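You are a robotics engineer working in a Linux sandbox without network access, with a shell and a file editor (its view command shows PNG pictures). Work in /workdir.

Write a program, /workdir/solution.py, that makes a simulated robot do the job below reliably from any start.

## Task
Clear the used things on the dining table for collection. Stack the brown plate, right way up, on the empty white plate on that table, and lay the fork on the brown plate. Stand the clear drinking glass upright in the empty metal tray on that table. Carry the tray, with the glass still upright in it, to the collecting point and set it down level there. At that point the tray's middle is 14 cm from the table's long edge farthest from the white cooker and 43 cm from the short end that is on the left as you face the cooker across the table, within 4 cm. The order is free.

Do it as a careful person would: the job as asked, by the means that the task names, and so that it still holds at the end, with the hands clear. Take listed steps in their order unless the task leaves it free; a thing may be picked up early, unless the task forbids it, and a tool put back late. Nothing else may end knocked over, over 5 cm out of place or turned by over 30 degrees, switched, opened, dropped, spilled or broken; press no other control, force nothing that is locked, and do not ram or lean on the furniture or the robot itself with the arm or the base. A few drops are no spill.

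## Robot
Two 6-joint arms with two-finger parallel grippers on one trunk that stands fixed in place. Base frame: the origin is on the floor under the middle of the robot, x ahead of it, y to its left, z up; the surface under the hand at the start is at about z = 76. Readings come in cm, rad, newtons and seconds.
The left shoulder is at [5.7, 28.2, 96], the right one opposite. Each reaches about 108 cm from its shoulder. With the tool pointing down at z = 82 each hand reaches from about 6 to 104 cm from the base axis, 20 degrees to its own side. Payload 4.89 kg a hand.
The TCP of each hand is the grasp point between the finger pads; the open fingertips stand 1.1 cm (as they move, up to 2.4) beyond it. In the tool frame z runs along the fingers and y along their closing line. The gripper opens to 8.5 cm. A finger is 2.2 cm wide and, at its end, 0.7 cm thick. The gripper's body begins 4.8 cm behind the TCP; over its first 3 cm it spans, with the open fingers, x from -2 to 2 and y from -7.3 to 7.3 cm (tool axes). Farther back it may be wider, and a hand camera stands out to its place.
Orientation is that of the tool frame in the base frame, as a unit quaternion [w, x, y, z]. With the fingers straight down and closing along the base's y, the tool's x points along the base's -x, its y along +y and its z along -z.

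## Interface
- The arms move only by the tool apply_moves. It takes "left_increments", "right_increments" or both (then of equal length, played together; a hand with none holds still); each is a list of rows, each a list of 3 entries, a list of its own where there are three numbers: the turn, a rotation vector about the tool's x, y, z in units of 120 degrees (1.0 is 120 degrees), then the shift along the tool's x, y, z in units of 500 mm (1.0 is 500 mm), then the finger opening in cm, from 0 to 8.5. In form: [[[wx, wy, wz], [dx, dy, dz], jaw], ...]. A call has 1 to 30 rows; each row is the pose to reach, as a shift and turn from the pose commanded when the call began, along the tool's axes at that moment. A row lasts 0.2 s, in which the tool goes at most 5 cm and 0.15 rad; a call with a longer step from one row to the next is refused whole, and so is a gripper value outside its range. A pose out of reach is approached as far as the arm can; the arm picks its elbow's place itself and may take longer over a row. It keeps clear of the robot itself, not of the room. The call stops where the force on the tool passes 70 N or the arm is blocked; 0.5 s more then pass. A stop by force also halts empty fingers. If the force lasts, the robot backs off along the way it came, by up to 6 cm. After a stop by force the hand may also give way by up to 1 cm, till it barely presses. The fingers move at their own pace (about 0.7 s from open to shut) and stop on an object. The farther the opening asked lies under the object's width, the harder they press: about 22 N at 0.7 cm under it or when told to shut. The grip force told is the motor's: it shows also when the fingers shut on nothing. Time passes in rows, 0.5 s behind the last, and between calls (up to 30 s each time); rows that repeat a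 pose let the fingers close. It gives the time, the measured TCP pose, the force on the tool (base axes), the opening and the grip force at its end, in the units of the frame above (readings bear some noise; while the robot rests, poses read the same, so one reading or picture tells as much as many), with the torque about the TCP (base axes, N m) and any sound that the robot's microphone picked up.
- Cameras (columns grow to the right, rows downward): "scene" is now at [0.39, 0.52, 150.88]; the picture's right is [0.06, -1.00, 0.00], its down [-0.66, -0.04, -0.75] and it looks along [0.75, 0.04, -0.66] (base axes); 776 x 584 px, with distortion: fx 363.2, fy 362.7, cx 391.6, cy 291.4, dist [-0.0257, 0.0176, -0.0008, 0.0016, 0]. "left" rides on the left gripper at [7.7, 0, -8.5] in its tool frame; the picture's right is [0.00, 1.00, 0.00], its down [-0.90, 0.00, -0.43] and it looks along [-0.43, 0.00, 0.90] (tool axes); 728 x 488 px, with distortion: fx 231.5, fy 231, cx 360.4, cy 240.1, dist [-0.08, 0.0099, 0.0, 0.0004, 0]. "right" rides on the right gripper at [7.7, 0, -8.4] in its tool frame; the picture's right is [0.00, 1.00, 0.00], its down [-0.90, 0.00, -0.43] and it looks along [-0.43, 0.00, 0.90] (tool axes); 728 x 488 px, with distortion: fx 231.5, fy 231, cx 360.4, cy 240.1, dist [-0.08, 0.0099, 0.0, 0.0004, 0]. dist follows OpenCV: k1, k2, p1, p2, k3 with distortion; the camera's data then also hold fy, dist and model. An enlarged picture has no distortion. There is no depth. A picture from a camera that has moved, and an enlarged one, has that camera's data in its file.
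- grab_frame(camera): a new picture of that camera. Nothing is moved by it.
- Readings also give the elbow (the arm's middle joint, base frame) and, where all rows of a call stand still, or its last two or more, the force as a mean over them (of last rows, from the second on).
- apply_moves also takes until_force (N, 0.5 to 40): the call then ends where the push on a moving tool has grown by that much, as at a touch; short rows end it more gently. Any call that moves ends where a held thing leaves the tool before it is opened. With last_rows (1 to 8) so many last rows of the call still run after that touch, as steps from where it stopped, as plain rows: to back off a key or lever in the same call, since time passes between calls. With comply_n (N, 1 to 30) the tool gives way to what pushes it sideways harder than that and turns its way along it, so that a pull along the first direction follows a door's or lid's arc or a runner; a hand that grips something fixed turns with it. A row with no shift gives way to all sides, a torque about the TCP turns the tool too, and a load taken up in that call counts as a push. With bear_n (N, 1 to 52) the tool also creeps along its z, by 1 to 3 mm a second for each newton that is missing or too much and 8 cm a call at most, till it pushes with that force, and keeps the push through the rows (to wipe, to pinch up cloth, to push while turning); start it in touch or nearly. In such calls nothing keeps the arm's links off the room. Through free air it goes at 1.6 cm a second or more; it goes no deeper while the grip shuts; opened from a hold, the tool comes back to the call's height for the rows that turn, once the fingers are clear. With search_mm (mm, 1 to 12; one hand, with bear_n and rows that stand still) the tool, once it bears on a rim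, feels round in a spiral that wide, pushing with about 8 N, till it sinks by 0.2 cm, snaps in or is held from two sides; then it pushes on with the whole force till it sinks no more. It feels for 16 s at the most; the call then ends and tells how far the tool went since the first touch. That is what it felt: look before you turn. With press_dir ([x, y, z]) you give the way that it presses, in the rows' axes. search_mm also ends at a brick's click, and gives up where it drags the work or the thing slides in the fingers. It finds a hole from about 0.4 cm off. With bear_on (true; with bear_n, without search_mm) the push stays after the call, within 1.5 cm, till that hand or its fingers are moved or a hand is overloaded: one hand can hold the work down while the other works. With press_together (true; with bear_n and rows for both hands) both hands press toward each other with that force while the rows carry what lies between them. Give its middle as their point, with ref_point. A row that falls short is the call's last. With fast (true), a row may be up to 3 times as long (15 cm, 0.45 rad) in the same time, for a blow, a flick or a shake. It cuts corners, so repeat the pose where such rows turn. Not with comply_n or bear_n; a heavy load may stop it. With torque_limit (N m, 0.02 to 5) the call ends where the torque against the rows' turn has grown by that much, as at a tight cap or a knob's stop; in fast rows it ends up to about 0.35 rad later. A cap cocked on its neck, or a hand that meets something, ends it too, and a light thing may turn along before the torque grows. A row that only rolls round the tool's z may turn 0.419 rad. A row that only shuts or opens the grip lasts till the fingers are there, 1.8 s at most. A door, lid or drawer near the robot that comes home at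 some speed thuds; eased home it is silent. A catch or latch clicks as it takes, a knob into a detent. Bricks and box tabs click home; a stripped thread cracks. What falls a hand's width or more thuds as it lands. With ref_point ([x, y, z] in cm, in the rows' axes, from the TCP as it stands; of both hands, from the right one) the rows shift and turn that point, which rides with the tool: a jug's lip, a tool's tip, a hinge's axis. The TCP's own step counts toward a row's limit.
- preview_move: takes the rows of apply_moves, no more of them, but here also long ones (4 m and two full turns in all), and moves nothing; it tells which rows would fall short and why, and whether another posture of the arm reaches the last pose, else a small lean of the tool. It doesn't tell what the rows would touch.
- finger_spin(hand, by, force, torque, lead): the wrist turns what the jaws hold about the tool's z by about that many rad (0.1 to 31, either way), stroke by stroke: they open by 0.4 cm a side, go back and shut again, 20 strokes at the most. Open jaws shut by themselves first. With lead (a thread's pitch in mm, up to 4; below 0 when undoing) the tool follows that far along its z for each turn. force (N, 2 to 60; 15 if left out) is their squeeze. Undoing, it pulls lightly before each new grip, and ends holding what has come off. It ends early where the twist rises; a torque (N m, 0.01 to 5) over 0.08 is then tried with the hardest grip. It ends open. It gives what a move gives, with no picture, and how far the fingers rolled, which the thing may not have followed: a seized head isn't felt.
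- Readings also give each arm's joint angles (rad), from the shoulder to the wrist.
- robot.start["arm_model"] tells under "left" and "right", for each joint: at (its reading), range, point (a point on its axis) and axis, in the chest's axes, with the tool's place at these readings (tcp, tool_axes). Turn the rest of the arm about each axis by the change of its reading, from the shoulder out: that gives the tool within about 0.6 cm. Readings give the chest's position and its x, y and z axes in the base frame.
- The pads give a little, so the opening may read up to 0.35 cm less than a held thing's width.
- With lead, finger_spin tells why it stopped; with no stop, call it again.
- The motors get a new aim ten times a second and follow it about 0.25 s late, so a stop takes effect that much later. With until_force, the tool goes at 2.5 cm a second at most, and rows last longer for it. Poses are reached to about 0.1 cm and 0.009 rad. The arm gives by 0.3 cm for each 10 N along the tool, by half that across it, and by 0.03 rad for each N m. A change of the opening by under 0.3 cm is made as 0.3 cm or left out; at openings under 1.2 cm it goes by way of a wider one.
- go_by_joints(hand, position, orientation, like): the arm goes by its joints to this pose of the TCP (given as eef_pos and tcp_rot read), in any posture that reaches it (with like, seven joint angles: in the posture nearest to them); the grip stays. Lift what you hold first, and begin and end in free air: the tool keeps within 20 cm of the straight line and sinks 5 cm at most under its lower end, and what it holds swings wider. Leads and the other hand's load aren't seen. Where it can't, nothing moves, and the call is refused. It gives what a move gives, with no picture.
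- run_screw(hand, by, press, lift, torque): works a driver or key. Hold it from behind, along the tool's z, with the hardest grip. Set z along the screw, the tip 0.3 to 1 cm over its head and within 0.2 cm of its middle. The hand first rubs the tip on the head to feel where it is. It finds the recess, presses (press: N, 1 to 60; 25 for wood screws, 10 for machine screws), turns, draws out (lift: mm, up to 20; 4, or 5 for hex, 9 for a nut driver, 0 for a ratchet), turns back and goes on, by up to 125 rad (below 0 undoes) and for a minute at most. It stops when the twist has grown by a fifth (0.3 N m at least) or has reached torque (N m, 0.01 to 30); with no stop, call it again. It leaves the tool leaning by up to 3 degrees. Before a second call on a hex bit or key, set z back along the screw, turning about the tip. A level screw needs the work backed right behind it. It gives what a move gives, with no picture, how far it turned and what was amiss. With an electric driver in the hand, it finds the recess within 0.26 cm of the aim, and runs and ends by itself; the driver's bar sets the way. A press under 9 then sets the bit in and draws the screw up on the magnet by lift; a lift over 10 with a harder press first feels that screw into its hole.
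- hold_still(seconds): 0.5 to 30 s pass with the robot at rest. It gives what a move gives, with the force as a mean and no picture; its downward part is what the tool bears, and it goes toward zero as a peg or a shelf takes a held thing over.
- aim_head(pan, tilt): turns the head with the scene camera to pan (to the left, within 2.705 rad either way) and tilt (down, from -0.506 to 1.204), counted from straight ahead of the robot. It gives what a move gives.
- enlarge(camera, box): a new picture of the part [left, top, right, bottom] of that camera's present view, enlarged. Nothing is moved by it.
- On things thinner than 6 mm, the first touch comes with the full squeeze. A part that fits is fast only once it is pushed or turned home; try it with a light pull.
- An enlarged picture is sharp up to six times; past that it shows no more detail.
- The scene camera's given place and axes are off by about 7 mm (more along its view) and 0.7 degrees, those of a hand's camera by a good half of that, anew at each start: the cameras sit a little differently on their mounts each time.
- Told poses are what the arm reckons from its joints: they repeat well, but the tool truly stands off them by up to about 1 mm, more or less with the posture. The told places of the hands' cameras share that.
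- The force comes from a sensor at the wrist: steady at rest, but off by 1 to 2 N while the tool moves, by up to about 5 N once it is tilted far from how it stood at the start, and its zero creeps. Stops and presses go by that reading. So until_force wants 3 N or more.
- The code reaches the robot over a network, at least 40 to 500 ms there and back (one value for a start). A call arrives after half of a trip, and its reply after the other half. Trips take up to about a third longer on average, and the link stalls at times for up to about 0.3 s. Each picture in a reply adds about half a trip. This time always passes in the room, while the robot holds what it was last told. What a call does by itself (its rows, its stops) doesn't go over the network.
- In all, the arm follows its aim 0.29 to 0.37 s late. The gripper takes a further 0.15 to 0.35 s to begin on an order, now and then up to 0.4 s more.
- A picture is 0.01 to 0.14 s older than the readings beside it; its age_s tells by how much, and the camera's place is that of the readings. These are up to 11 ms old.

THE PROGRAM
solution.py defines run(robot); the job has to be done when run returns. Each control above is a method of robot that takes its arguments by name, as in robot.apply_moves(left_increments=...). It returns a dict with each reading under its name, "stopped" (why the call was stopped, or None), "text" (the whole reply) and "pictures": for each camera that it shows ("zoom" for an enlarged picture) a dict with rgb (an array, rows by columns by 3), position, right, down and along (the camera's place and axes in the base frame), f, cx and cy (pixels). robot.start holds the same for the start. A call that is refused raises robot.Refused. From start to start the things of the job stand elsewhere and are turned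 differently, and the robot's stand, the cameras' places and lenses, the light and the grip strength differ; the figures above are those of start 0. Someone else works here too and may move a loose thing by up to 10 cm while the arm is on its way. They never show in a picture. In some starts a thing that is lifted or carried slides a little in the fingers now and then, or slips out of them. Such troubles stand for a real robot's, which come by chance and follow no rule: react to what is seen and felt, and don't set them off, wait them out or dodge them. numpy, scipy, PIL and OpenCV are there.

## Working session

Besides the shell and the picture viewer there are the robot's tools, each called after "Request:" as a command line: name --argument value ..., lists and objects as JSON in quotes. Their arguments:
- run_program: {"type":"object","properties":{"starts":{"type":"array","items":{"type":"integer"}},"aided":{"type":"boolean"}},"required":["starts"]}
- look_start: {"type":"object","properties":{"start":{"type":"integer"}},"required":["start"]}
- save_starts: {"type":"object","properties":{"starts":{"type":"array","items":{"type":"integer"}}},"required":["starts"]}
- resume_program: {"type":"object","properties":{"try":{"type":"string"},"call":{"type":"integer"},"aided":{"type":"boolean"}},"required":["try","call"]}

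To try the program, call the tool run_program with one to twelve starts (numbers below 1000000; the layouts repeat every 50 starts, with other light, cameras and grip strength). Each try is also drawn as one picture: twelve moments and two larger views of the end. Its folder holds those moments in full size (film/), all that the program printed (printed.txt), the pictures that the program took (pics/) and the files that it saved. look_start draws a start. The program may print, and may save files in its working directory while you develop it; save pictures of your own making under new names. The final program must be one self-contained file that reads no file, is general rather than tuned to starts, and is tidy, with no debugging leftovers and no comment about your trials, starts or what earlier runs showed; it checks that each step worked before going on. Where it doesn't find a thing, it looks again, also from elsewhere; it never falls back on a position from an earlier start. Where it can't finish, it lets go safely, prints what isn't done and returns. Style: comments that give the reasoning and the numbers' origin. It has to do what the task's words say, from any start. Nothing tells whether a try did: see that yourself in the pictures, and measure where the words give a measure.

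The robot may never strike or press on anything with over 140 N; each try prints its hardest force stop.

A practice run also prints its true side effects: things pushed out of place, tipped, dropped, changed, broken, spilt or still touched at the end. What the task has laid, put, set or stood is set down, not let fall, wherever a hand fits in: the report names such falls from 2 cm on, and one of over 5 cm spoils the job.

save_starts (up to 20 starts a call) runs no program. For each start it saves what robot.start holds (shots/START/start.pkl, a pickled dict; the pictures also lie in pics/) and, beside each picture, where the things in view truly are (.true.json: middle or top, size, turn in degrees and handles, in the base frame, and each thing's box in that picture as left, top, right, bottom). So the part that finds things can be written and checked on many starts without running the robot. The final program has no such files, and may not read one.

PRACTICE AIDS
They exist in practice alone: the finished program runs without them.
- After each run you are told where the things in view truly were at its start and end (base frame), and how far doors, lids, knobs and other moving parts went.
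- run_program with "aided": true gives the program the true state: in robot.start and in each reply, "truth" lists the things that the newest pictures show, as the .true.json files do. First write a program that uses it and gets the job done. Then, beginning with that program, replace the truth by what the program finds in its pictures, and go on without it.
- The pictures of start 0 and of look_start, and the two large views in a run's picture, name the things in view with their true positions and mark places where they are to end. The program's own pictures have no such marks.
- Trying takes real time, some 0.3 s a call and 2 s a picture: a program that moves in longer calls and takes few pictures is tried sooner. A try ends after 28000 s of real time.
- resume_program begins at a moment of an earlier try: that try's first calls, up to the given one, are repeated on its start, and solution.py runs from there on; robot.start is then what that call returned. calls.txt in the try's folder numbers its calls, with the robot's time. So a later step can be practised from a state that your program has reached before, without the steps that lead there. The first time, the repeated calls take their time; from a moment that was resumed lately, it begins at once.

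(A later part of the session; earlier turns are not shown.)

Request:
run_program --starts '[400,401,402,403,404,405,406,407,408,409,410,411]'

```text
start 400: the program ran to its end; ended at 244 s after 110 calls; force stops 0; side effects: none; picture: runs/043_start400/film.png
truly, at the start (base frame, cm): plate middle [58.8, 18.2, 77.4], turned -97.0 degrees; plate middle [86.0, 26.0, 77.4], turned -90.0 degrees; fork middle [74.7, -4.5, 76.4], turned 7.0 degrees; glass middle [86.8, 4.5, 80.7], turned -109.0 degrees; baking tin middle [77.6, -23.1, 78.2], turned 4.0 degrees; dinner place top [65.0, 30.0, 76.0], turned -90.0 degrees; mug middle [85.8, 42.5, 80.6], turned -60.0 degrees; green napkin middle [65.2, -48.1, 76.1], its own corners [[51.3, -37.4, 76.1], [54.2, -61.2, 76.1], [78.2, -58.5, 76.1], [75.3, -34.8, 76.6]], 100% lying open
truly, at the end (base frame, cm): plate middle [85.8, 26.5, 78.3], turned -65.0 degrees; plate middle [86.1, 26.3, 77.4], turned -93.0 degrees; fork middle [85.6, 26.4, 79.2], turned 0.0 degrees; glass middle [62.5, 21.6, 81.1], turned -23.0 degrees; baking tin middle [62.4, 21.8, 78.2], turned 90.0 degrees; dinner place top [65.0, 30.0, 76.0], turned -90.0 degrees; green napkin middle [65.2, -48.1, 76.1], its own corners [[51.3, -37.4, 76.1], [54.2, -61.2, 76.1], [78.2, -58.5, 76.1], [75.3, -34.8, 76.6]], 100% lying open; mug middle [85.8, 42.5, 80.6], turned -60.0 degrees
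Done.

start 401: the program ran to its end; ended at 512 s after 183 calls; force stops 0; side effects: none; picture: runs/043_start401/film.png
truly, at the start (base frame, cm): plate middle [65.0, 16.0, 77.4], turned -90.0 degrees; plate middle [91.0, 26.0, 77.4], turned -90.0 degrees; fork middle [76.7, -0.2, 76.4], turned -10.0 degrees; glass middle [80.0, -10.8, 80.7], turned 42.0 degrees; baking tin middle [75.9, -35.1, 78.3], turned -176.0 degrees; dinner place top [70.0, 30.0, 76.0], turned -90.0 degrees; green napkin middle [70.2, -48.1, 76.1], its own corners [[56.3, -37.4, 76.1], [59.2, -61.2, 76.1], [83.2, -58.5, 76.1], [80.3, -34.8, 76.6]], 100% lying open; bowl middle [99.0, -50.0, 79.1], turned -90.0 degrees
truly, at the end (base frame, cm): plate middle [90.6, 25.9, 78.3], turned -80.0 degrees; plate middle [91.0, 26.0, 77.4], turned -90.0 degrees; fork middle [90.9, 26.0, 79.3], turned -15.0 degrees; glass middle [67.4, 21.8, 81.1], turned 65.0 degrees; baking tin middle [67.3, 21.7, 78.2], turned -90.0 degrees; dinner place top [70.0, 30.0, 76.0], turned -90.0 degrees; green napkin middle [70.2, -48.0, 76.1], its own corners [[56.6, -37.4, 76.1], [59.5, -61.1, 76.1], [83.4, -57.8, 76.1], [80.0, -35.4, 76.6]], 100% lying open
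Done.

start 402: the program ran to its end; ended at 504 s after 187 calls; force stops 0; side effects: none; picture: runs/043_start402/film.png
truly, at the start (base frame, cm): plate middle [63.1, 16.0, 77.4], turned 170.0 degrees; plate middle [91.0, 26.0, 77.4], turned -90.0 degrees; fork middle [77.1, -0.5, 76.4], turned -170.0 degrees; glass middle [84.4, -9.6, 80.7], turned -68.0 degrees; baking tin middle [69.4, -28.6, 78.3], turned -10.0 degrees; dinner place top [70.0, 30.0, 76.0], turned -90.0 degrees; mug middle [90.8, 42.5, 80.6], turned -60.0 degrees; green napkin middle [70.2, -48.1, 76.1], its own corners [[56.3, -37.5, 76.1], [59.2, -61.2, 76.1], [83.2, -58.5, 76.1], [80.3, -34.8, 76.6]], 100% lying open
truly, at the end (base frame, cm): plate middle [90.7, 25.7, 78.3], turned -176.0 degrees; plate middle [91.0, 26.0, 77.4], turned -90.0 degrees; fork middle [90.7, 25.9, 79.3], turned -165.0 degrees; glass middle [67.7, 21.9, 81.1], turned 37.0 degrees; baking tin middle [67.3, 22.0, 78.2], turned 90.0 degrees; dinner place top [70.0, 30.0, 76.0], turned -90.0 degrees; green napkin middle [70.2, -48.2, 76.1], its own corners [[56.6, -37.4, 76.1], [59.4, -61.1, 76.1], [83.4, -58.0, 76.1], [79.8, -35.8, 76.5]], 100% lying open
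truly, parts that move: egg box lid turns from 0 (shut) to 150 (open) degrees: -0 at the start, -0 to -0 on the way, -0 at the end
Done.

start 403: the program ran to its end; ended at 382 s after 134 calls; force stops 0; side effects: none; picture: runs/043_start403/film.png
truly, at the start (base frame, cm): plate middle [60.0, 11.0, 77.4], turned -90.0 degrees; plate middle [86.0, 21.0, 77.4], turned -90.0 degrees; fork middle [64.0, -6.1, 76.4], turned -90.0 degrees; glass middle [80.8, -10.5, 80.7], turned 90.0 degrees; baking tin middle [72.9, -29.0, 78.2], turned -166.0 degrees; dinner place top [65.0, 25.0, 76.0], turned -90.0 degrees; mug middle [85.8, 37.5, 80.6], turned -60.0 degrees; green napkin middle [65.2, -53.1, 76.1], its own corners [[51.3, -42.4, 76.1], [54.2, -66.2, 76.1], [78.2, -63.5, 76.1], [75.3, -39.8, 76.6]], 100% lying open
truly, at the end (base frame, cm): plate middle [86.1, 20.9, 78.3], turned -61.0 degrees; plate middle [86.2, 21.2, 77.4], turned -92.0 degrees; fork middle [85.8, 20.7, 79.3], turned -45.0 degrees; glass middle [63.0, 17.1, 81.1], turned 166.0 degrees; baking tin middle [62.3, 16.8, 78.2], turned -90.0 degrees; dinner place top [65.0, 25.0, 76.0], turned -90.0 degrees; green napkin middle [65.2, -53.1, 76.1], its own corners [[51.3, -42.4, 76.1], [54.2, -66.2, 76.1], [78.2, -63.5, 76.1], [75.3, -39.8, 76.6]], 100% lying open; mug middle [85.8, 37.5, 80.6], turned -60.0 degrees
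Done.

start 404: the program ran to its end; ended at 380 s after 163 calls; force stops 0; side effects: none; picture: runs/043_start404/film.png
truly, at the start (base frame, cm): plate middle [65.0, 21.0, 77.4], turned -90.0 degrees; plate middle [91.0, 31.0, 77.4], turned -90.0 degrees; fork middle [69.1, 2.5, 76.4], turned 159.0 degrees; glass middle [93.8, 9.3, 80.7], turned -99.0 degrees; baking tin middle [78.6, -24.9, 78.3], turned 171.0 degrees; dinner place top [70.0, 35.0, 76.0], turned -90.0 degrees; mug middle [90.8, 47.5, 80.6], turned -60.0 degrees; green napkin middle [70.2, -43.1, 76.1], its own corners [[56.3, -32.5, 76.1], [59.2, -56.2, 76.1], [83.2, -53.5, 76.1], [80.3, -29.8, 76.6]], 100% lying open
truly, at the end (base frame, cm): plate middle [90.6, 31.0, 78.3], turned -80.0 degrees; plate middle [91.0, 31.0, 77.4], turned -90.0 degrees; fork middle [90.4, 30.8, 79.3], turned 165.0 degrees; glass middle [66.9, 26.9, 81.1], turned -174.0 degrees; baking tin middle [66.9, 26.9, 78.2], turned 89.0 degrees; dinner place top [70.0, 35.0, 76.0], turned -90.0 degrees; green napkin middle [70.1, -43.0, 76.1], its own corners [[56.5, -32.2, 76.1], [59.3, -56.0, 76.1], [83.2, -52.7, 76.1], [80.1, -30.5, 76.3]], 100% lying open
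truly, parts that move: egg box lid turns from 0 (shut) to 150 (open) degrees: -0 at the start, -0 to -0 on the way, -0 at the end
Done.

start 405: the program ran to its end; ended at 453 s after 183 calls; force stops 0; side effects: none; picture: runs/043_start405/film.png
truly, at the start (base frame, cm): plate middle [60.0, 11.0, 77.4], turned -90.0 degrees; plate middle [86.0, 21.0, 77.4], turned -90.0 degrees; fork middle [64.5, -12.6, 76.4], turned 94.0 degrees; glass middle [75.1, -9.8, 80.7], turned -143.0 degrees; baking tin middle [63.0, -34.1, 78.3], turned -175.0 degrees; dinner place top [65.0, 25.0, 76.0], turned -90.0 degrees; mug middle [85.8, 37.5, 80.6], turned -60.0 degrees
truly, at the end (base frame, cm): plate middle [85.9, 20.9, 78.3], turned -59.0 degrees; plate middle [86.0, 21.0, 77.4], turned -90.0 degrees; fork middle [85.8, 21.0, 79.3], turned 105.0 degrees; glass middle [62.4, 16.8, 81.1], turned -129.0 degrees; baking tin middle [62.4, 16.6, 78.2], turned -90.0 degrees; dinner place top [65.0, 25.0, 76.0], turned -90.0 degrees; green napkin middle [65.2, -53.2, 76.1], its own corners [[51.6, -42.4, 76.1], [54.4, -66.1, 76.1], [78.3, -63.1, 76.1], [74.6, -41.3, 77.9]], 100% lying open; mug middle [85.8, 37.5, 80.6], turned -60.0 degrees
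truly, parts that move: egg box lid turns from 0 (shut) to 150 (open) degrees: -0 at the start, -0 to -0 on the way, -0 at the end
Done.

start 406: the program ran to its end; ended at 237 s after 110 calls; force stops 0; side effects: none; picture: runs/043_start406/film.png
truly, at the start (base frame, cm): plate middle [65.0, 16.0, 77.4], turned -90.0 degrees; plate middle [91.0, 26.0, 77.4], turned -90.0 degrees; fork middle [69.0, -1.1, 76.4], turned -90.0 degrees; glass middle [85.8, -3.9, 80.7], turned 108.0 degrees; baking tin middle [69.0, -27.5, 78.3], turned -156.0 degrees; dinner place top [70.0, 30.0, 76.0], turned -90.0 degrees; mug middle [90.8, 42.5, 80.6], turned -60.0 degrees
truly, at the end (base frame, cm): plate middle [90.4, 25.9, 78.3], turned -79.0 degrees; plate middle [91.0, 26.0, 77.4], turned -90.0 degrees; fork middle [90.2, 26.0, 79.3], turned -45.0 degrees; glass middle [66.8, 21.7, 81.1], turned 176.0 degrees; baking tin middle [66.8, 21.8, 78.2], turned -90.0 degrees; dinner place top [70.0, 30.0, 76.0], turned -90.0 degrees; green napkin middle [70.2, -48.1, 76.1], its own corners [[56.3, -37.5, 76.1], [59.2, -61.2, 76.1], [83.2, -58.5, 76.1], [80.3, -34.8, 76.6]], 100% lying open
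Done.

start 407: the program ran to its end; ended at 320 s after 119 calls; force stops 0; side effects: none; picture: runs/043_start407/film.png
truly, at the start (base frame, cm): plate middle [57.1, 15.7, 77.4], turned -176.0 degrees; plate middle [86.0, 21.0, 77.4], turned -90.0 degrees; fork middle [66.2, -7.6, 76.4], turned 34.0 degrees; glass middle [88.2, -3.9, 80.7], turned -31.0 degrees; baking tin middle [58.9, -31.5, 78.3], turned 87.0 degrees; dinner place top [65.0, 25.0, 76.0], turned -90.0 degrees; green napkin middle [65.2, -53.1, 76.1], its own corners [[51.3, -42.5, 76.0], [54.2, -66.2, 76.1], [78.2, -63.5, 76.1], [75.3, -39.8, 76.6]], 100% lying open
truly, at the end (base frame, cm): plate middle [85.6, 20.9, 78.3], turned -149.0 degrees; plate middle [86.0, 21.0, 77.4], turned -90.0 degrees; fork middle [85.5, 20.9, 79.3], turned 15.0 degrees; glass middle [62.7, 17.0, 81.1], turned -28.0 degrees; baking tin middle [62.4, 17.0, 78.2], turned 91.0 degrees; dinner place top [65.0, 25.0, 76.0], turned -90.0 degrees; green napkin middle [65.2, -53.1, 76.1], its own corners [[51.3, -42.4, 76.1], [54.2, -66.2, 76.1], [78.2, -63.5, 76.1], [75.3, -39.8, 76.6]], 100% lying open; mug middle [85.8, 37.5, 80.6], turned -60.0 degrees
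Done.

start 408: the program ran to its end; ended at 486 s after 183 calls; force stops 0; side effects: none; picture: runs/043_start408/film.png
truly, at the start (base frame, cm): plate middle [60.0, 16.0, 77.4], turned -90.0 degrees; plate middle [86.0, 26.0, 77.4], turned -90.0 degrees; fork middle [74.8, -6.2, 76.4], turned -88.0 degrees; glass middle [87.7, -13.8, 80.7], turned 115.0 degrees; baking tin middle [72.1, -29.7, 78.3], turned 2.0 degrees; dinner place top [65.0, 30.0, 76.0], turned -90.0 degrees; green napkin middle [65.2, -48.1, 76.1], its own corners [[51.3, -37.4, 76.1], [54.2, -61.2, 76.1], [78.2, -58.5, 76.1], [75.3, -34.8, 76.6]], 100% lying open; mug middle [85.8, 42.5, 80.6], turned -60.0 degrees
truly, at the end (base frame, cm): plate middle [85.7, 25.8, 78.3], turned -62.0 degrees; plate middle [86.0, 26.0, 77.4], turned -90.0 degrees; fork middle [85.4, 25.3, 79.3], turned -45.0 degrees; glass middle [62.3, 21.8, 81.1], turned 136.0 degrees; baking tin middle [62.3, 21.7, 78.2], turned 90.0 degrees; dinner place top [65.0, 30.0, 76.0], turned -90.0 degrees; green napkin middle [65.2, -48.0, 76.1], its own corners [[51.2, -37.7, 76.1], [54.9, -61.3, 76.1], [78.7, -57.4, 76.1], [74.6, -35.3, 76.6]], 100% lying open; mug middle [85.8, 42.5, 80.6], turned -60.0 degrees
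Done.

start 409: the program ran to its end; ended at 231 s after 110 calls; force stops 0; side effects: none; picture: runs/043_start409/film.png
truly, at the start (base frame, cm): plate middle [59.2, 13.8, 77.4], turned -109.0 degrees; plate middle [86.0, 26.0, 77.4], turned -90.0 degrees; fork middle [79.5, -3.9, 76.4], turned 6.0 degrees; glass middle [76.8, -11.4, 80.7], turned 168.0 degrees; baking tin middle [58.0, -24.5, 78.3], turned 81.0 degrees; dinner place top [65.0, 30.0, 76.0], turned -90.0 degrees; green napkin middle [65.2, -48.1, 76.1], its own corners [[51.3, -37.5, 76.1], [54.2, -61.2, 76.1], [78.2, -58.5, 76.1], [75.3, -34.8, 76.6]], 100% lying open; mug middle [85.8, 42.5, 80.6], turned -60.0 degrees
truly, at the end (base frame, cm): plate middle [85.7, 25.9, 78.3], turned -84.0 degrees; plate middle [85.9, 25.9, 77.4], turned -88.0 degrees; fork middle [85.7, 25.9, 79.3], turned 0.0 degrees; glass middle [62.0, 21.8, 81.1], turned 176.0 degrees; baking tin middle [62.3, 21.9, 78.2], turned 90.0 degrees; dinner place top [65.0, 30.0, 76.0], turned -90.0 degrees; green napkin middle [65.2, -48.1, 76.1], its own corners [[51.3, -37.4, 76.1], [54.2, -61.2, 76.1], [78.2, -58.5, 76.1], [75.3, -34.8, 76.6]], 100% lying open; mug middle [85.8, 42.5, 80.6], turned -60.0 degrees
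Done.

start 410: the program ran to its end; ended at 224 s after 110 calls; force stops 0; side effects: none; picture: runs/043_start410/film.png
truly, at the start (base frame, cm): plate middle [53.8, 18.8, 77.4], turned 84.0 degrees; plate middle [81.0, 21.0, 77.4], turned -90.0 degrees; fork middle [56.9, -9.0, 76.4], turned -20.0 degrees; glass middle [76.4, -9.8, 80.7], turned -152.0 degrees; baking tin middle [56.5, -33.1, 78.3], turned -110.0 degrees; dinner place top [60.0, 25.0, 76.0], turned -90.0 degrees; green napkin middle [60.2, -53.1, 76.1], its own corners [[46.3, -42.4, 76.1], [49.2, -66.2, 76.1], [73.2, -63.5, 76.1], [70.3, -39.8, 76.6]], 100% lying open; mug middle [80.8, 37.5, 80.6], turned -60.0 degrees; milk jug middle [101.1, -35.1, 83.5], turned -120.0 degrees
truly, at the end (base frame, cm): plate middle [80.9, 21.2, 78.3], turned 113.0 degrees; plate middle [81.0, 21.0, 77.4], turned -90.0 degrees; fork middle [80.8, 21.2, 79.3], turned -15.0 degrees; glass middle [56.9, 16.8, 81.1], turned -131.0 degrees; baking tin middle [57.1, 16.7, 78.2], turned -90.0 degrees; dinner place top [60.0, 25.0, 76.0], turned -90.0 degrees; green napkin middle [60.2, -53.1, 76.1], its own corners [[46.3, -42.4, 76.1], [49.2, -66.2, 76.1], [73.2, -63.5, 76.1], [70.3, -39.8, 76.6]], 100% lying open; mug middle [80.8, 37.5, 80.6], turned -60.0 degrees
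Done.

start 411: the program ran to its end; ended at 383 s after 163 calls; force stops 0; side effects: none; picture: runs/043_start411/film.png
truly, at the start (base frame, cm): plate middle [60.0, 16.0, 77.4], turned -90.0 degrees; plate middle [86.0, 26.0, 77.4], turned -90.0 degrees; fork middle [66.5, -3.2, 76.4], turned -152.0 degrees; glass middle [88.2, 7.6, 80.7], turned -82.0 degrees; baking tin middle [66.1, -27.3, 78.3], turned -9.0 degrees; dinner place top [65.0, 30.0, 76.0], turned -90.0 degrees; mug middle [85.8, 42.5, 80.6], turned -60.0 degrees; green napkin middle [65.2, -48.1, 76.1], its own corners [[51.3, -37.4, 76.1], [54.2, -61.2, 76.1], [78.2, -58.5, 76.1], [75.3, -34.8, 76.6]], 100% lying open
truly, at the end (base frame, cm): plate middle [85.7, 26.0, 78.3], turned -62.0 degrees; plate middle [86.0, 26.0, 77.4], turned -90.0 degrees; fork middle [85.4, 26.0, 79.2], turned -165.0 degrees; glass middle [62.4, 21.9, 81.1], turned -159.0 degrees; baking tin middle [62.5, 22.0, 78.2], turned -90.0 degrees; dinner place top [65.0, 30.0, 76.0], turned -90.0 degrees; green napkin middle [65.2, -48.2, 76.1], its own corners [[51.6, -37.4, 76.1], [54.5, -61.1, 76.1], [78.4, -58.2, 76.1], [75.3, -35.9, 76.5]], 100% lying open; mug middle [85.8, 42.5, 80.6], turned -60.0 degrees
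truly, parts that move: egg box lid turns from 0 (shut) to 150 (open) degrees: -0 at the start, -0 to -0 on the way, -0 at the end
Done.
```

View /workdir/runs/043_start405/film.png

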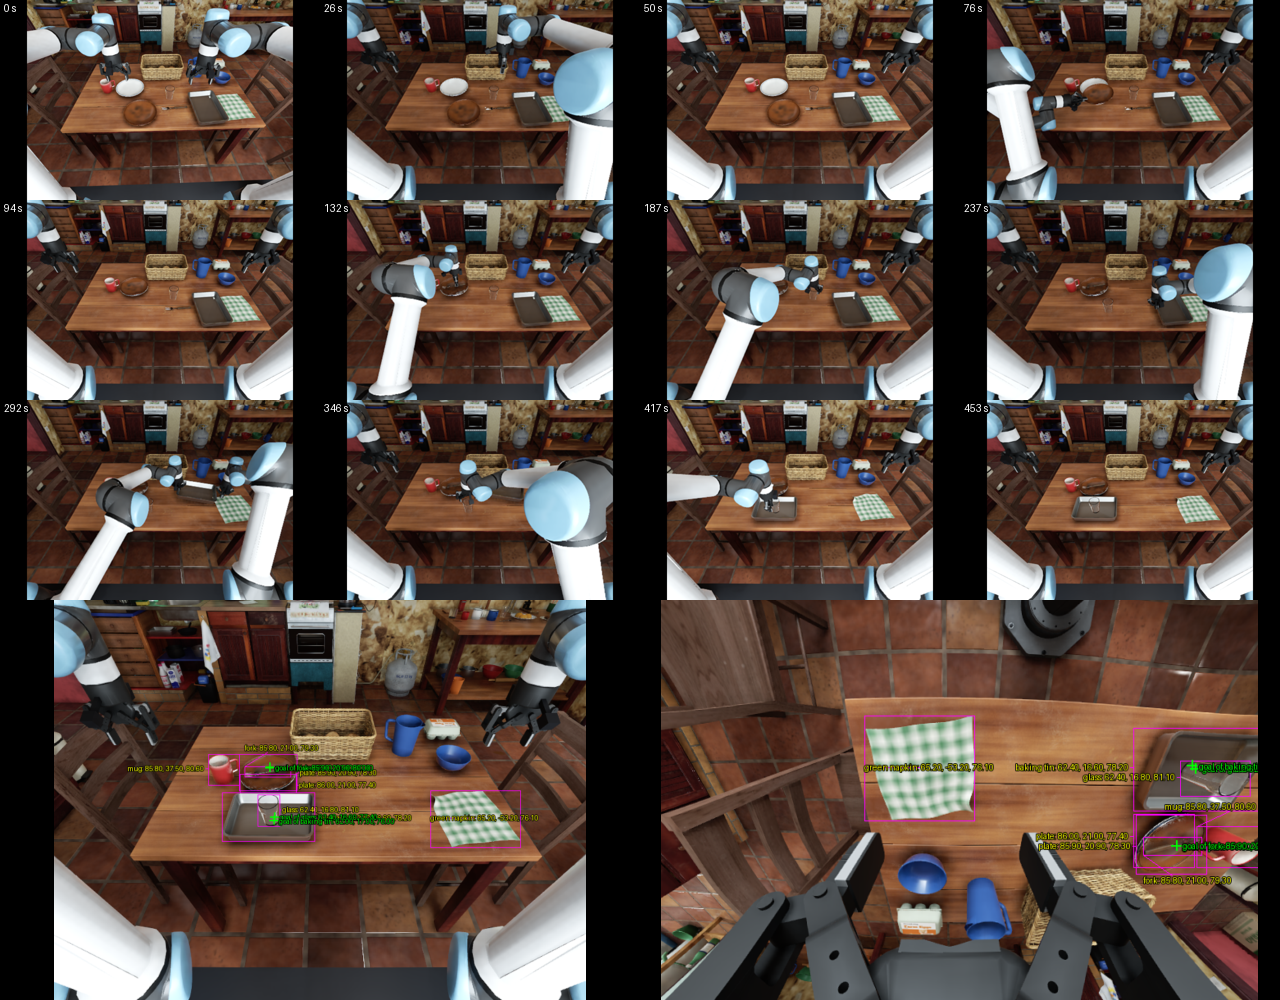

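```bash
cd /workdir && cp solution.py /tmp/final_043.py && rm -rf /tmp/src_043 && cp -r src /tmp/src_043 && ls runs/043_start405 runs/043_start405/film && cat runs/043_start405/printed.txt
```

```text
runs/043_start405:
calls.txt
film
film.png
pics
printed.txt
solution.py

runs/043_start405/film:
00_0s.png
01_26s.png
02_50s.png
03_76s.png
04_94s.png
05_132s.png
06_187s.png
07_237s.png
08_292s.png
09_346s.png
10_417s.png
11_453s.png
Done.
```

Request:
run_program --starts '[412,413,414,415,416,417,418,419,420,421,422,423]'

```text
start 412: the program ran to its end; ended at 277 s after 119 calls; force stops 0; side effects: none; picture: runs/044_start412/film.png
truly, at the start (base frame, cm): plate middle [65.0, 21.0, 77.4], turned -90.0 degrees; plate middle [91.0, 31.0, 77.4], turned -90.0 degrees; fork middle [81.2, -2.5, 76.4], turned -104.0 degrees; glass middle [92.8, -7.4, 80.7], turned -65.0 degrees; baking tin middle [64.3, -14.5, 78.2], turned -80.0 degrees; dinner place top [70.0, 35.0, 76.0], turned -90.0 degrees; green napkin middle [70.2, -43.1, 76.1], its own corners [[56.3, -32.5, 76.1], [59.2, -56.2, 76.1], [83.2, -53.5, 76.1], [80.3, -29.8, 76.6]], 100% lying open; mug middle [90.8, 47.5, 80.6], turned -60.0 degrees
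truly, at the end (base frame, cm): plate middle [90.6, 31.0, 78.3], turned -80.0 degrees; plate middle [91.0, 31.0, 77.4], turned -90.0 degrees; fork middle [90.2, 31.0, 79.2], turned -45.0 degrees; glass middle [66.8, 27.0, 81.1], turned -76.0 degrees; baking tin middle [66.8, 27.1, 78.2], turned -90.0 degrees; dinner place top [70.0, 35.0, 76.0], turned -90.0 degrees; green napkin middle [70.2, -43.1, 76.1], its own corners [[56.3, -32.5, 76.1], [59.2, -56.2, 76.1], [83.2, -53.5, 76.1], [80.3, -29.8, 76.6]], 100% lying open
Done.

start 413: the program ran to its end; ended at 446 s after 178 calls; force stops 0; side effects: none; picture: runs/044_start413/film.png
truly, at the start (base frame, cm): plate middle [64.8, 4.9, 77.4], turned -168.0 degrees; plate middle [91.0, 21.0, 77.4], turned -90.0 degrees; fork middle [81.6, -11.2, 76.4], turned 6.0 degrees; glass middle [92.5, 1.8, 80.7], turned -78.0 degrees; baking tin middle [82.4, -32.4, 78.3], turned -89.0 degrees; dinner place top [70.0, 25.0, 76.0], turned -90.0 degrees; green napkin middle [70.2, -53.1, 76.1], its own corners [[56.3, -42.5, 76.1], [59.2, -66.2, 76.1], [83.2, -63.5, 76.1], [80.3, -39.8, 76.6]], 100% lying open; bowl middle [99.0, -55.0, 79.1], turned -90.0 degrees; milk jug middle [111.1, -35.1, 83.5], turned -120.0 degrees
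truly, at the end (base frame, cm): plate middle [91.1, 21.3, 78.3], turned -162.0 degrees; plate middle [90.9, 21.0, 77.4], turned -89.0 degrees; fork middle [90.6, 20.5, 79.3], turned 0.0 degrees; glass middle [66.7, 16.7, 81.1], turned 23.0 degrees; baking tin middle [66.7, 17.2, 78.2], turned 89.0 degrees; dinner place top [70.0, 25.0, 76.0], turned -90.0 degrees; green napkin middle [70.0, -53.4, 76.1], its own corners [[56.3, -43.0, 76.1], [59.7, -66.7, 76.1], [83.5, -62.6, 76.1], [79.2, -40.6, 76.6]], 100% lying open
Done.

start 414: the program ran to its end; ended at 251 s after 110 calls; force stops 0; side effects: none; picture: runs/044_start414/film.png
truly, at the start (base frame, cm): plate middle [60.0, 21.0, 77.4], turned -90.0 degrees; plate middle [86.0, 31.0, 77.4], turned -90.0 degrees; fork middle [67.8, 1.5, 76.4], turned 6.0 degrees; glass middle [85.4, -16.0, 80.7], turned 174.0 degrees; baking tin middle [62.0, -20.0, 78.3], turned -90.0 degrees; dinner place top [65.0, 35.0, 76.0], turned -90.0 degrees; green napkin middle [65.2, -43.1, 76.1], its own corners [[51.3, -32.4, 76.1], [54.2, -56.2, 76.1], [78.2, -53.5, 76.1], [75.3, -29.8, 76.6]], 100% lying open
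truly, at the end (base frame, cm): plate middle [85.6, 31.0, 78.3], turned -64.0 degrees; plate middle [86.0, 31.0, 77.4], turned -90.0 degrees; fork middle [85.7, 31.1, 79.3], turned 0.0 degrees; glass middle [61.8, 26.8, 81.1], turned 174.0 degrees; baking tin middle [62.4, 26.8, 78.2], turned -90.0 degrees; dinner place top [65.0, 35.0, 76.0], turned -90.0 degrees; green napkin middle [65.2, -43.1, 76.1], its own corners [[51.3, -32.4, 76.1], [54.2, -56.2, 76.1], [78.2, -53.5, 76.1], [75.3, -29.8, 76.6]], 100% lying open; mug middle [85.8, 47.5, 80.6], turned -60.0 degrees
Done.

start 415: the program ran to its end; ended at 277 s after 119 calls; force stops 0; side effects: none; picture: runs/044_start415/film.png
truly, at the start (base frame, cm): plate middle [58.5, 17.9, 77.4], turned 17.0 degrees; plate middle [86.0, 21.0, 77.4], turned -90.0 degrees; fork middle [61.8, -10.8, 76.4], turned 1.0 degrees; glass middle [78.4, 3.0, 80.7], turned -29.0 degrees; baking tin middle [59.6, -33.1, 78.3], turned -88.0 degrees; dinner place top [65.0, 25.0, 76.0], turned -90.0 degrees; green napkin middle [65.2, -53.1, 76.1], its own corners [[51.3, -42.5, 76.0], [54.2, -66.2, 76.1], [78.2, -63.5, 76.1], [75.3, -39.8, 76.6]], 100% lying open; mug middle [85.8, 37.5, 80.6], turned -60.0 degrees
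truly, at the end (base frame, cm): plate middle [86.0, 20.9, 78.3], turned 47.0 degrees; plate middle [86.0, 21.0, 77.4], turned -90.0 degrees; fork middle [85.9, 20.7, 79.3], turned 0.0 degrees; glass middle [62.4, 16.8, 81.1], turned -28.0 degrees; baking tin middle [62.3, 16.4, 78.2], turned -90.0 degrees; dinner place top [65.0, 25.0, 76.0], turned -90.0 degrees; green napkin middle [65.2, -53.1, 76.1], its own corners [[51.3, -42.5, 76.1], [54.2, -66.2, 76.1], [78.2, -63.5, 76.1], [75.3, -39.8, 76.6]], 100% lying open; mug middle [85.8, 37.5, 80.6], turned -60.0 degrees
Done.

start 416: the program ran to its end; ended at 407 s after 171 calls; force stops 0; side effects: none; picture: runs/044_start416/film.png
truly, at the start (base frame, cm): plate middle [60.0, 21.0, 77.4], turned -90.0 degrees; plate middle [86.0, 31.0, 77.4], turned -90.0 degrees; fork middle [66.2, -0.2, 76.4], turned -21.0 degrees; glass middle [84.6, -1.9, 80.7], turned -29.0 degrees; baking tin middle [61.8, -24.1, 78.3], turned 17.0 degrees; dinner place top [65.0, 35.0, 76.0], turned -90.0 degrees; green napkin middle [65.2, -43.1, 76.1], its own corners [[51.3, -32.5, 76.0], [54.2, -56.2, 76.1], [78.2, -53.5, 76.1], [75.3, -29.8, 76.6]], 100% lying open
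truly, at the end (base frame, cm): plate middle [85.8, 30.9, 78.3], turned -60.0 degrees; plate middle [86.0, 31.0, 77.4], turned -90.0 degrees; fork middle [85.9, 30.5, 79.3], turned -15.0 degrees; glass middle [62.4, 26.8, 81.1], turned -15.0 degrees; baking tin middle [62.5, 26.9, 78.2], turned 90.0 degrees; dinner place top [65.0, 35.0, 76.0], turned -90.0 degrees; green napkin middle [65.2, -43.1, 76.1], its own corners [[51.7, -32.7, 76.1], [54.2, -56.1, 76.1], [78.3, -53.5, 76.1], [75.4, -29.9, 76.6]], 100% lying open; mug middle [85.8, 47.5, 80.6], turned -60.0 degrees
Done.

start 417: the program ran to its end; ended at 384 s after 163 calls; force stops 0; side effects: none; picture: runs/044_start417/film.png
truly, at the start (base frame, cm): plate middle [60.0, 16.0, 77.4], turned -90.0 degrees; plate middle [86.0, 26.0, 77.4], turned -90.0 degrees; fork middle [64.0, -1.1, 76.4], turned -90.0 degrees; glass middle [82.7, 1.2, 80.7], turned 51.0 degrees; baking tin middle [68.2, -29.0, 78.3], turned 18.0 degrees; dinner place top [65.0, 30.0, 76.0], turned -90.0 degrees; green napkin middle [65.2, -48.1, 76.1], its own corners [[51.3, -37.4, 76.1], [54.2, -61.2, 76.1], [78.2, -58.5, 76.1], [75.3, -34.8, 76.6]], 100% lying open; mug middle [85.8, 42.5, 80.6], turned -60.0 degrees
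truly, at the end (base frame, cm): plate middle [85.7, 26.0, 78.3], turned -61.0 degrees; plate middle [86.0, 26.0, 77.4], turned -90.0 degrees; fork middle [85.6, 25.8, 79.3], turned -45.0 degrees; glass middle [62.5, 21.8, 81.1], turned -13.0 degrees; baking tin middle [62.4, 21.5, 78.2], turned -90.0 degrees; dinner place top [65.0, 30.0, 76.0], turned -90.0 degrees; green napkin middle [65.1, -48.0, 76.1], its own corners [[51.4, -37.3, 76.1], [54.5, -61.0, 76.1], [78.4, -57.8, 76.1], [74.5, -35.2, 76.6]], 100% lying open; mug middle [85.8, 42.5, 80.6], turned -60.0 degrees
Done.

start 418: the program ran to its end; ended at 269 s after 110 calls; force stops 0; side effects: none; picture: runs/044_start418/film.png
truly, at the start (base frame, cm): plate middle [53.2, 12.0, 77.4], turned -5.0 degrees; plate middle [81.0, 21.0, 77.4], turned -90.0 degrees; fork middle [58.0, -8.7, 76.4], turned 179.0 degrees; glass middle [79.2, -16.5, 80.7], turned 156.0 degrees; baking tin middle [60.9, -26.0, 78.2], turned -93.0 degrees; dinner place top [60.0, 25.0, 76.0], turned -90.0 degrees; mug middle [80.8, 37.5, 80.6], turned -60.0 degrees; green napkin middle [60.2, -53.1, 76.1], its own corners [[46.3, -42.4, 76.1], [49.2, -66.2, 76.1], [73.2, -63.5, 76.1], [70.3, -39.8, 76.6]], 100% lying open
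truly, at the end (base frame, cm): plate middle [80.7, 21.0, 78.3], turned 25.0 degrees; plate middle [81.0, 21.0, 77.4], turned -90.0 degrees; fork middle [80.6, 20.7, 79.2], turned 165.0 degrees; glass middle [57.0, 16.9, 81.1], turned 154.0 degrees; baking tin middle [57.0, 17.0, 78.2], turned -91.0 degrees; dinner place top [60.0, 25.0, 76.0], turned -90.0 degrees; green napkin middle [60.2, -53.1, 76.1], its own corners [[46.3, -42.4, 76.1], [49.2, -66.2, 76.1], [73.2, -63.5, 76.1], [70.3, -39.8, 76.6]], 100% lying open; mug middle [80.8, 37.5, 80.6], turned -60.0 degrees
Done.

start 419: the program ran to its end; ended at 302 s after 123 calls; force stops 0; side effects: none; picture: runs/044_start419/film.png
truly, at the start (base frame, cm): plate middle [58.5, 21.5, 77.4], turned -175.0 degrees; plate middle [86.0, 26.0, 77.4], turned -90.0 degrees; fork middle [66.0, -0.6, 76.4], turned 69.0 degrees; glass middle [88.4, -11.5, 80.7], turned -55.0 degrees; baking tin middle [63.4, -27.2, 78.3], turned -165.0 degrees; dinner place top [65.0, 30.0, 76.0], turned -90.0 degrees; green napkin middle [65.2, -48.1, 76.1], its own corners [[51.3, -37.5, 76.0], [54.2, -61.2, 76.1], [78.2, -58.5, 76.1], [75.3, -34.8, 76.6]], 100% lying open; mug middle [85.8, 42.5, 80.6], turned -60.0 degrees
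truly, at the end (base frame, cm): plate middle [85.6, 26.1, 78.3], turned -148.0 degrees; plate middle [86.0, 26.0, 77.4], turned -90.0 degrees; fork middle [85.6, 26.3, 79.3], turned 90.0 degrees; glass middle [62.1, 21.9, 81.1], turned 20.0 degrees; baking tin middle [62.3, 21.9, 78.2], turned -90.0 degrees; dinner place top [65.0, 30.0, 76.0], turned -90.0 degrees; green napkin middle [65.2, -48.1, 76.1], its own corners [[51.3, -37.4, 76.1], [54.2, -61.2, 76.1], [78.2, -58.5, 76.1], [75.3, -34.8, 76.6]], 100% lying open; mug middle [85.8, 42.5, 80.6], turned -60.0 degrees
Done.

start 420: the program ran to its end; ended at 244 s after 110 calls; force stops 0; side effects: none; picture: runs/044_start420/film.png
truly, at the start (base frame, cm): plate middle [63.4, 11.3, 77.4], turned 60.0 degrees; plate middle [91.0, 26.0, 77.4], turned -90.0 degrees; fork middle [66.9, -9.9, 76.4], turned 177.0 degrees; glass middle [93.6, -2.7, 80.7], turned -12.0 degrees; baking tin middle [69.8, -24.8, 78.2], turned 12.0 degrees; dinner place top [70.0, 30.0, 76.0], turned -90.0 degrees; mug middle [90.8, 42.5, 80.6], turned -60.0 degrees; green napkin middle [70.2, -48.1, 76.1], its own corners [[56.3, -37.5, 76.1], [59.2, -61.2, 76.1], [83.2, -58.5, 76.1], [80.3, -34.8, 76.6]], 100% lying open
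truly, at the end (base frame, cm): plate middle [90.7, 25.9, 78.3], turned 73.0 degrees; plate middle [91.0, 26.1, 77.4], turned -91.0 degrees; fork middle [90.4, 25.7, 79.2], turned -180.0 degrees; glass middle [66.9, 21.7, 81.1], turned 68.0 degrees; baking tin middle [66.9, 21.7, 78.2], turned 90.0 degrees; dinner place top [70.0, 30.0, 76.0], turned -90.0 degrees; green napkin middle [70.2, -48.1, 76.1], its own corners [[56.3, -37.5, 76.1], [59.2, -61.2, 76.1], [83.2, -58.5, 76.1], [80.3, -34.8, 76.6]], 100% lying open
Done.

start 421: the program ran to its end; ended at 460 s after 183 calls; force stops 0; side effects: none; picture: runs/044_start421/film.png
truly, at the start (base frame, cm): plate middle [62.4, 20.0, 77.4], turned 177.0 degrees; plate middle [86.0, 26.0, 77.4], turned -90.0 degrees; fork middle [76.3, 0.3, 76.4], turned 11.0 degrees; glass middle [80.6, -8.0, 80.7], turned -76.0 degrees; baking tin middle [75.0, -28.4, 78.3], turned -176.0 degrees; dinner place top [65.0, 30.0, 76.0], turned -90.0 degrees; green napkin middle [65.2, -48.1, 76.1], its own corners [[51.3, -37.4, 76.1], [54.2, -61.2, 76.1], [78.2, -58.5, 76.1], [75.3, -34.8, 76.6]], 100% lying open
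truly, at the end (base frame, cm): plate middle [86.3, 26.0, 78.3], turned -169.0 degrees; plate middle [86.0, 26.0, 77.4], turned -90.0 degrees; fork middle [85.8, 25.9, 79.2], turned 15.0 degrees; glass middle [63.3, 22.5, 81.1], turned -58.0 degrees; baking tin middle [62.7, 21.9, 78.2], turned -89.0 degrees; dinner place top [65.0, 30.0, 76.0], turned -90.0 degrees; green napkin middle [65.3, -48.1, 76.1], its own corners [[51.7, -37.5, 76.1], [54.8, -61.1, 76.1], [78.7, -57.7, 76.1], [74.4, -35.6, 76.6]], 100% lying open; mug middle [85.8, 42.5, 80.6], turned -60.0 degrees
Done.

start 422: the program ran to its end; ended at 457 s after 173 calls; force stops 0; side effects: none; picture: runs/044_start422/film.png
truly, at the start (base frame, cm): plate middle [60.0, 21.0, 77.4], turned -90.0 degrees; plate middle [86.0, 31.0, 77.4], turned -90.0 degrees; fork middle [68.7, 2.6, 76.4], turned 14.0 degrees; glass middle [86.9, 2.6, 80.7], turned 147.0 degrees; baking tin middle [73.8, -25.1, 78.3], turned 99.0 degrees; dinner place top [65.0, 35.0, 76.0], turned -90.0 degrees; green napkin middle [65.2, -43.1, 76.1], its own corners [[51.3, -32.4, 76.1], [54.2, -56.2, 76.1], [78.2, -53.5, 76.1], [75.3, -29.8, 76.6]], 100% lying open; mug middle [85.8, 47.5, 80.6], turned -60.0 degrees
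truly, at the end (base frame, cm): plate middle [85.7, 31.2, 78.3], turned -76.0 degrees; plate middle [86.1, 31.1, 77.4], turned -91.0 degrees; fork middle [85.3, 31.3, 79.2], turned 0.0 degrees; glass middle [62.3, 26.7, 81.1], turned -111.0 degrees; baking tin middle [62.2, 27.0, 78.2], turned -90.0 degrees; dinner place top [65.0, 35.0, 76.0], turned -90.0 degrees; green napkin middle [65.2, -43.2, 76.1], its own corners [[51.5, -32.5, 76.1], [54.4, -56.2, 76.1], [78.3, -53.0, 76.1], [75.0, -30.4, 76.1]], 100% lying open; mug middle [85.8, 47.5, 80.6], turned -60.0 degrees
truly, parts that move: egg box lid turns from 0 (shut) to 150 (open) degrees: -0 at the start, -0 to -0 on the way, -0 at the end
Done.

start 423: the program ran to its end; ended at 554 s after 191 calls; force stops 0; side effects: none; picture: runs/044_start423/film.png
truly, at the start (base frame, cm): plate middle [65.0, 16.0, 77.4], turned -90.0 degrees; plate middle [91.0, 26.0, 77.4], turned -90.0 degrees; fork middle [69.0, -1.1, 76.4], turned -90.0 degrees; glass middle [84.4, -0.3, 80.7], turned 159.0 degrees; baking tin middle [78.8, -28.5, 78.3], turned 97.0 degrees; dinner place top [70.0, 30.0, 76.0], turned -90.0 degrees; green napkin middle [70.2, -48.1, 76.1], its own corners [[56.3, -37.5, 76.1], [59.2, -61.2, 76.1], [83.2, -58.5, 76.1], [80.3, -34.8, 76.6]], 100% lying open
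truly, at the end (base frame, cm): plate middle [90.6, 26.0, 78.3], turned -80.0 degrees; plate middle [91.0, 26.0, 77.4], turned -90.0 degrees; fork middle [90.3, 25.8, 79.3], turned -60.0 degrees; glass middle [66.6, 21.7, 81.1], turned 90.0 degrees; baking tin middle [66.7, 21.4, 78.2], turned 89.0 degrees; dinner place top [70.0, 30.0, 76.0], turned -90.0 degrees; green napkin middle [70.0, -48.0, 76.1], its own corners [[56.3, -37.6, 76.1], [59.6, -61.2, 76.1], [83.5, -57.6, 76.1], [79.5, -35.5, 76.6]], 100% lying open
Done.
```

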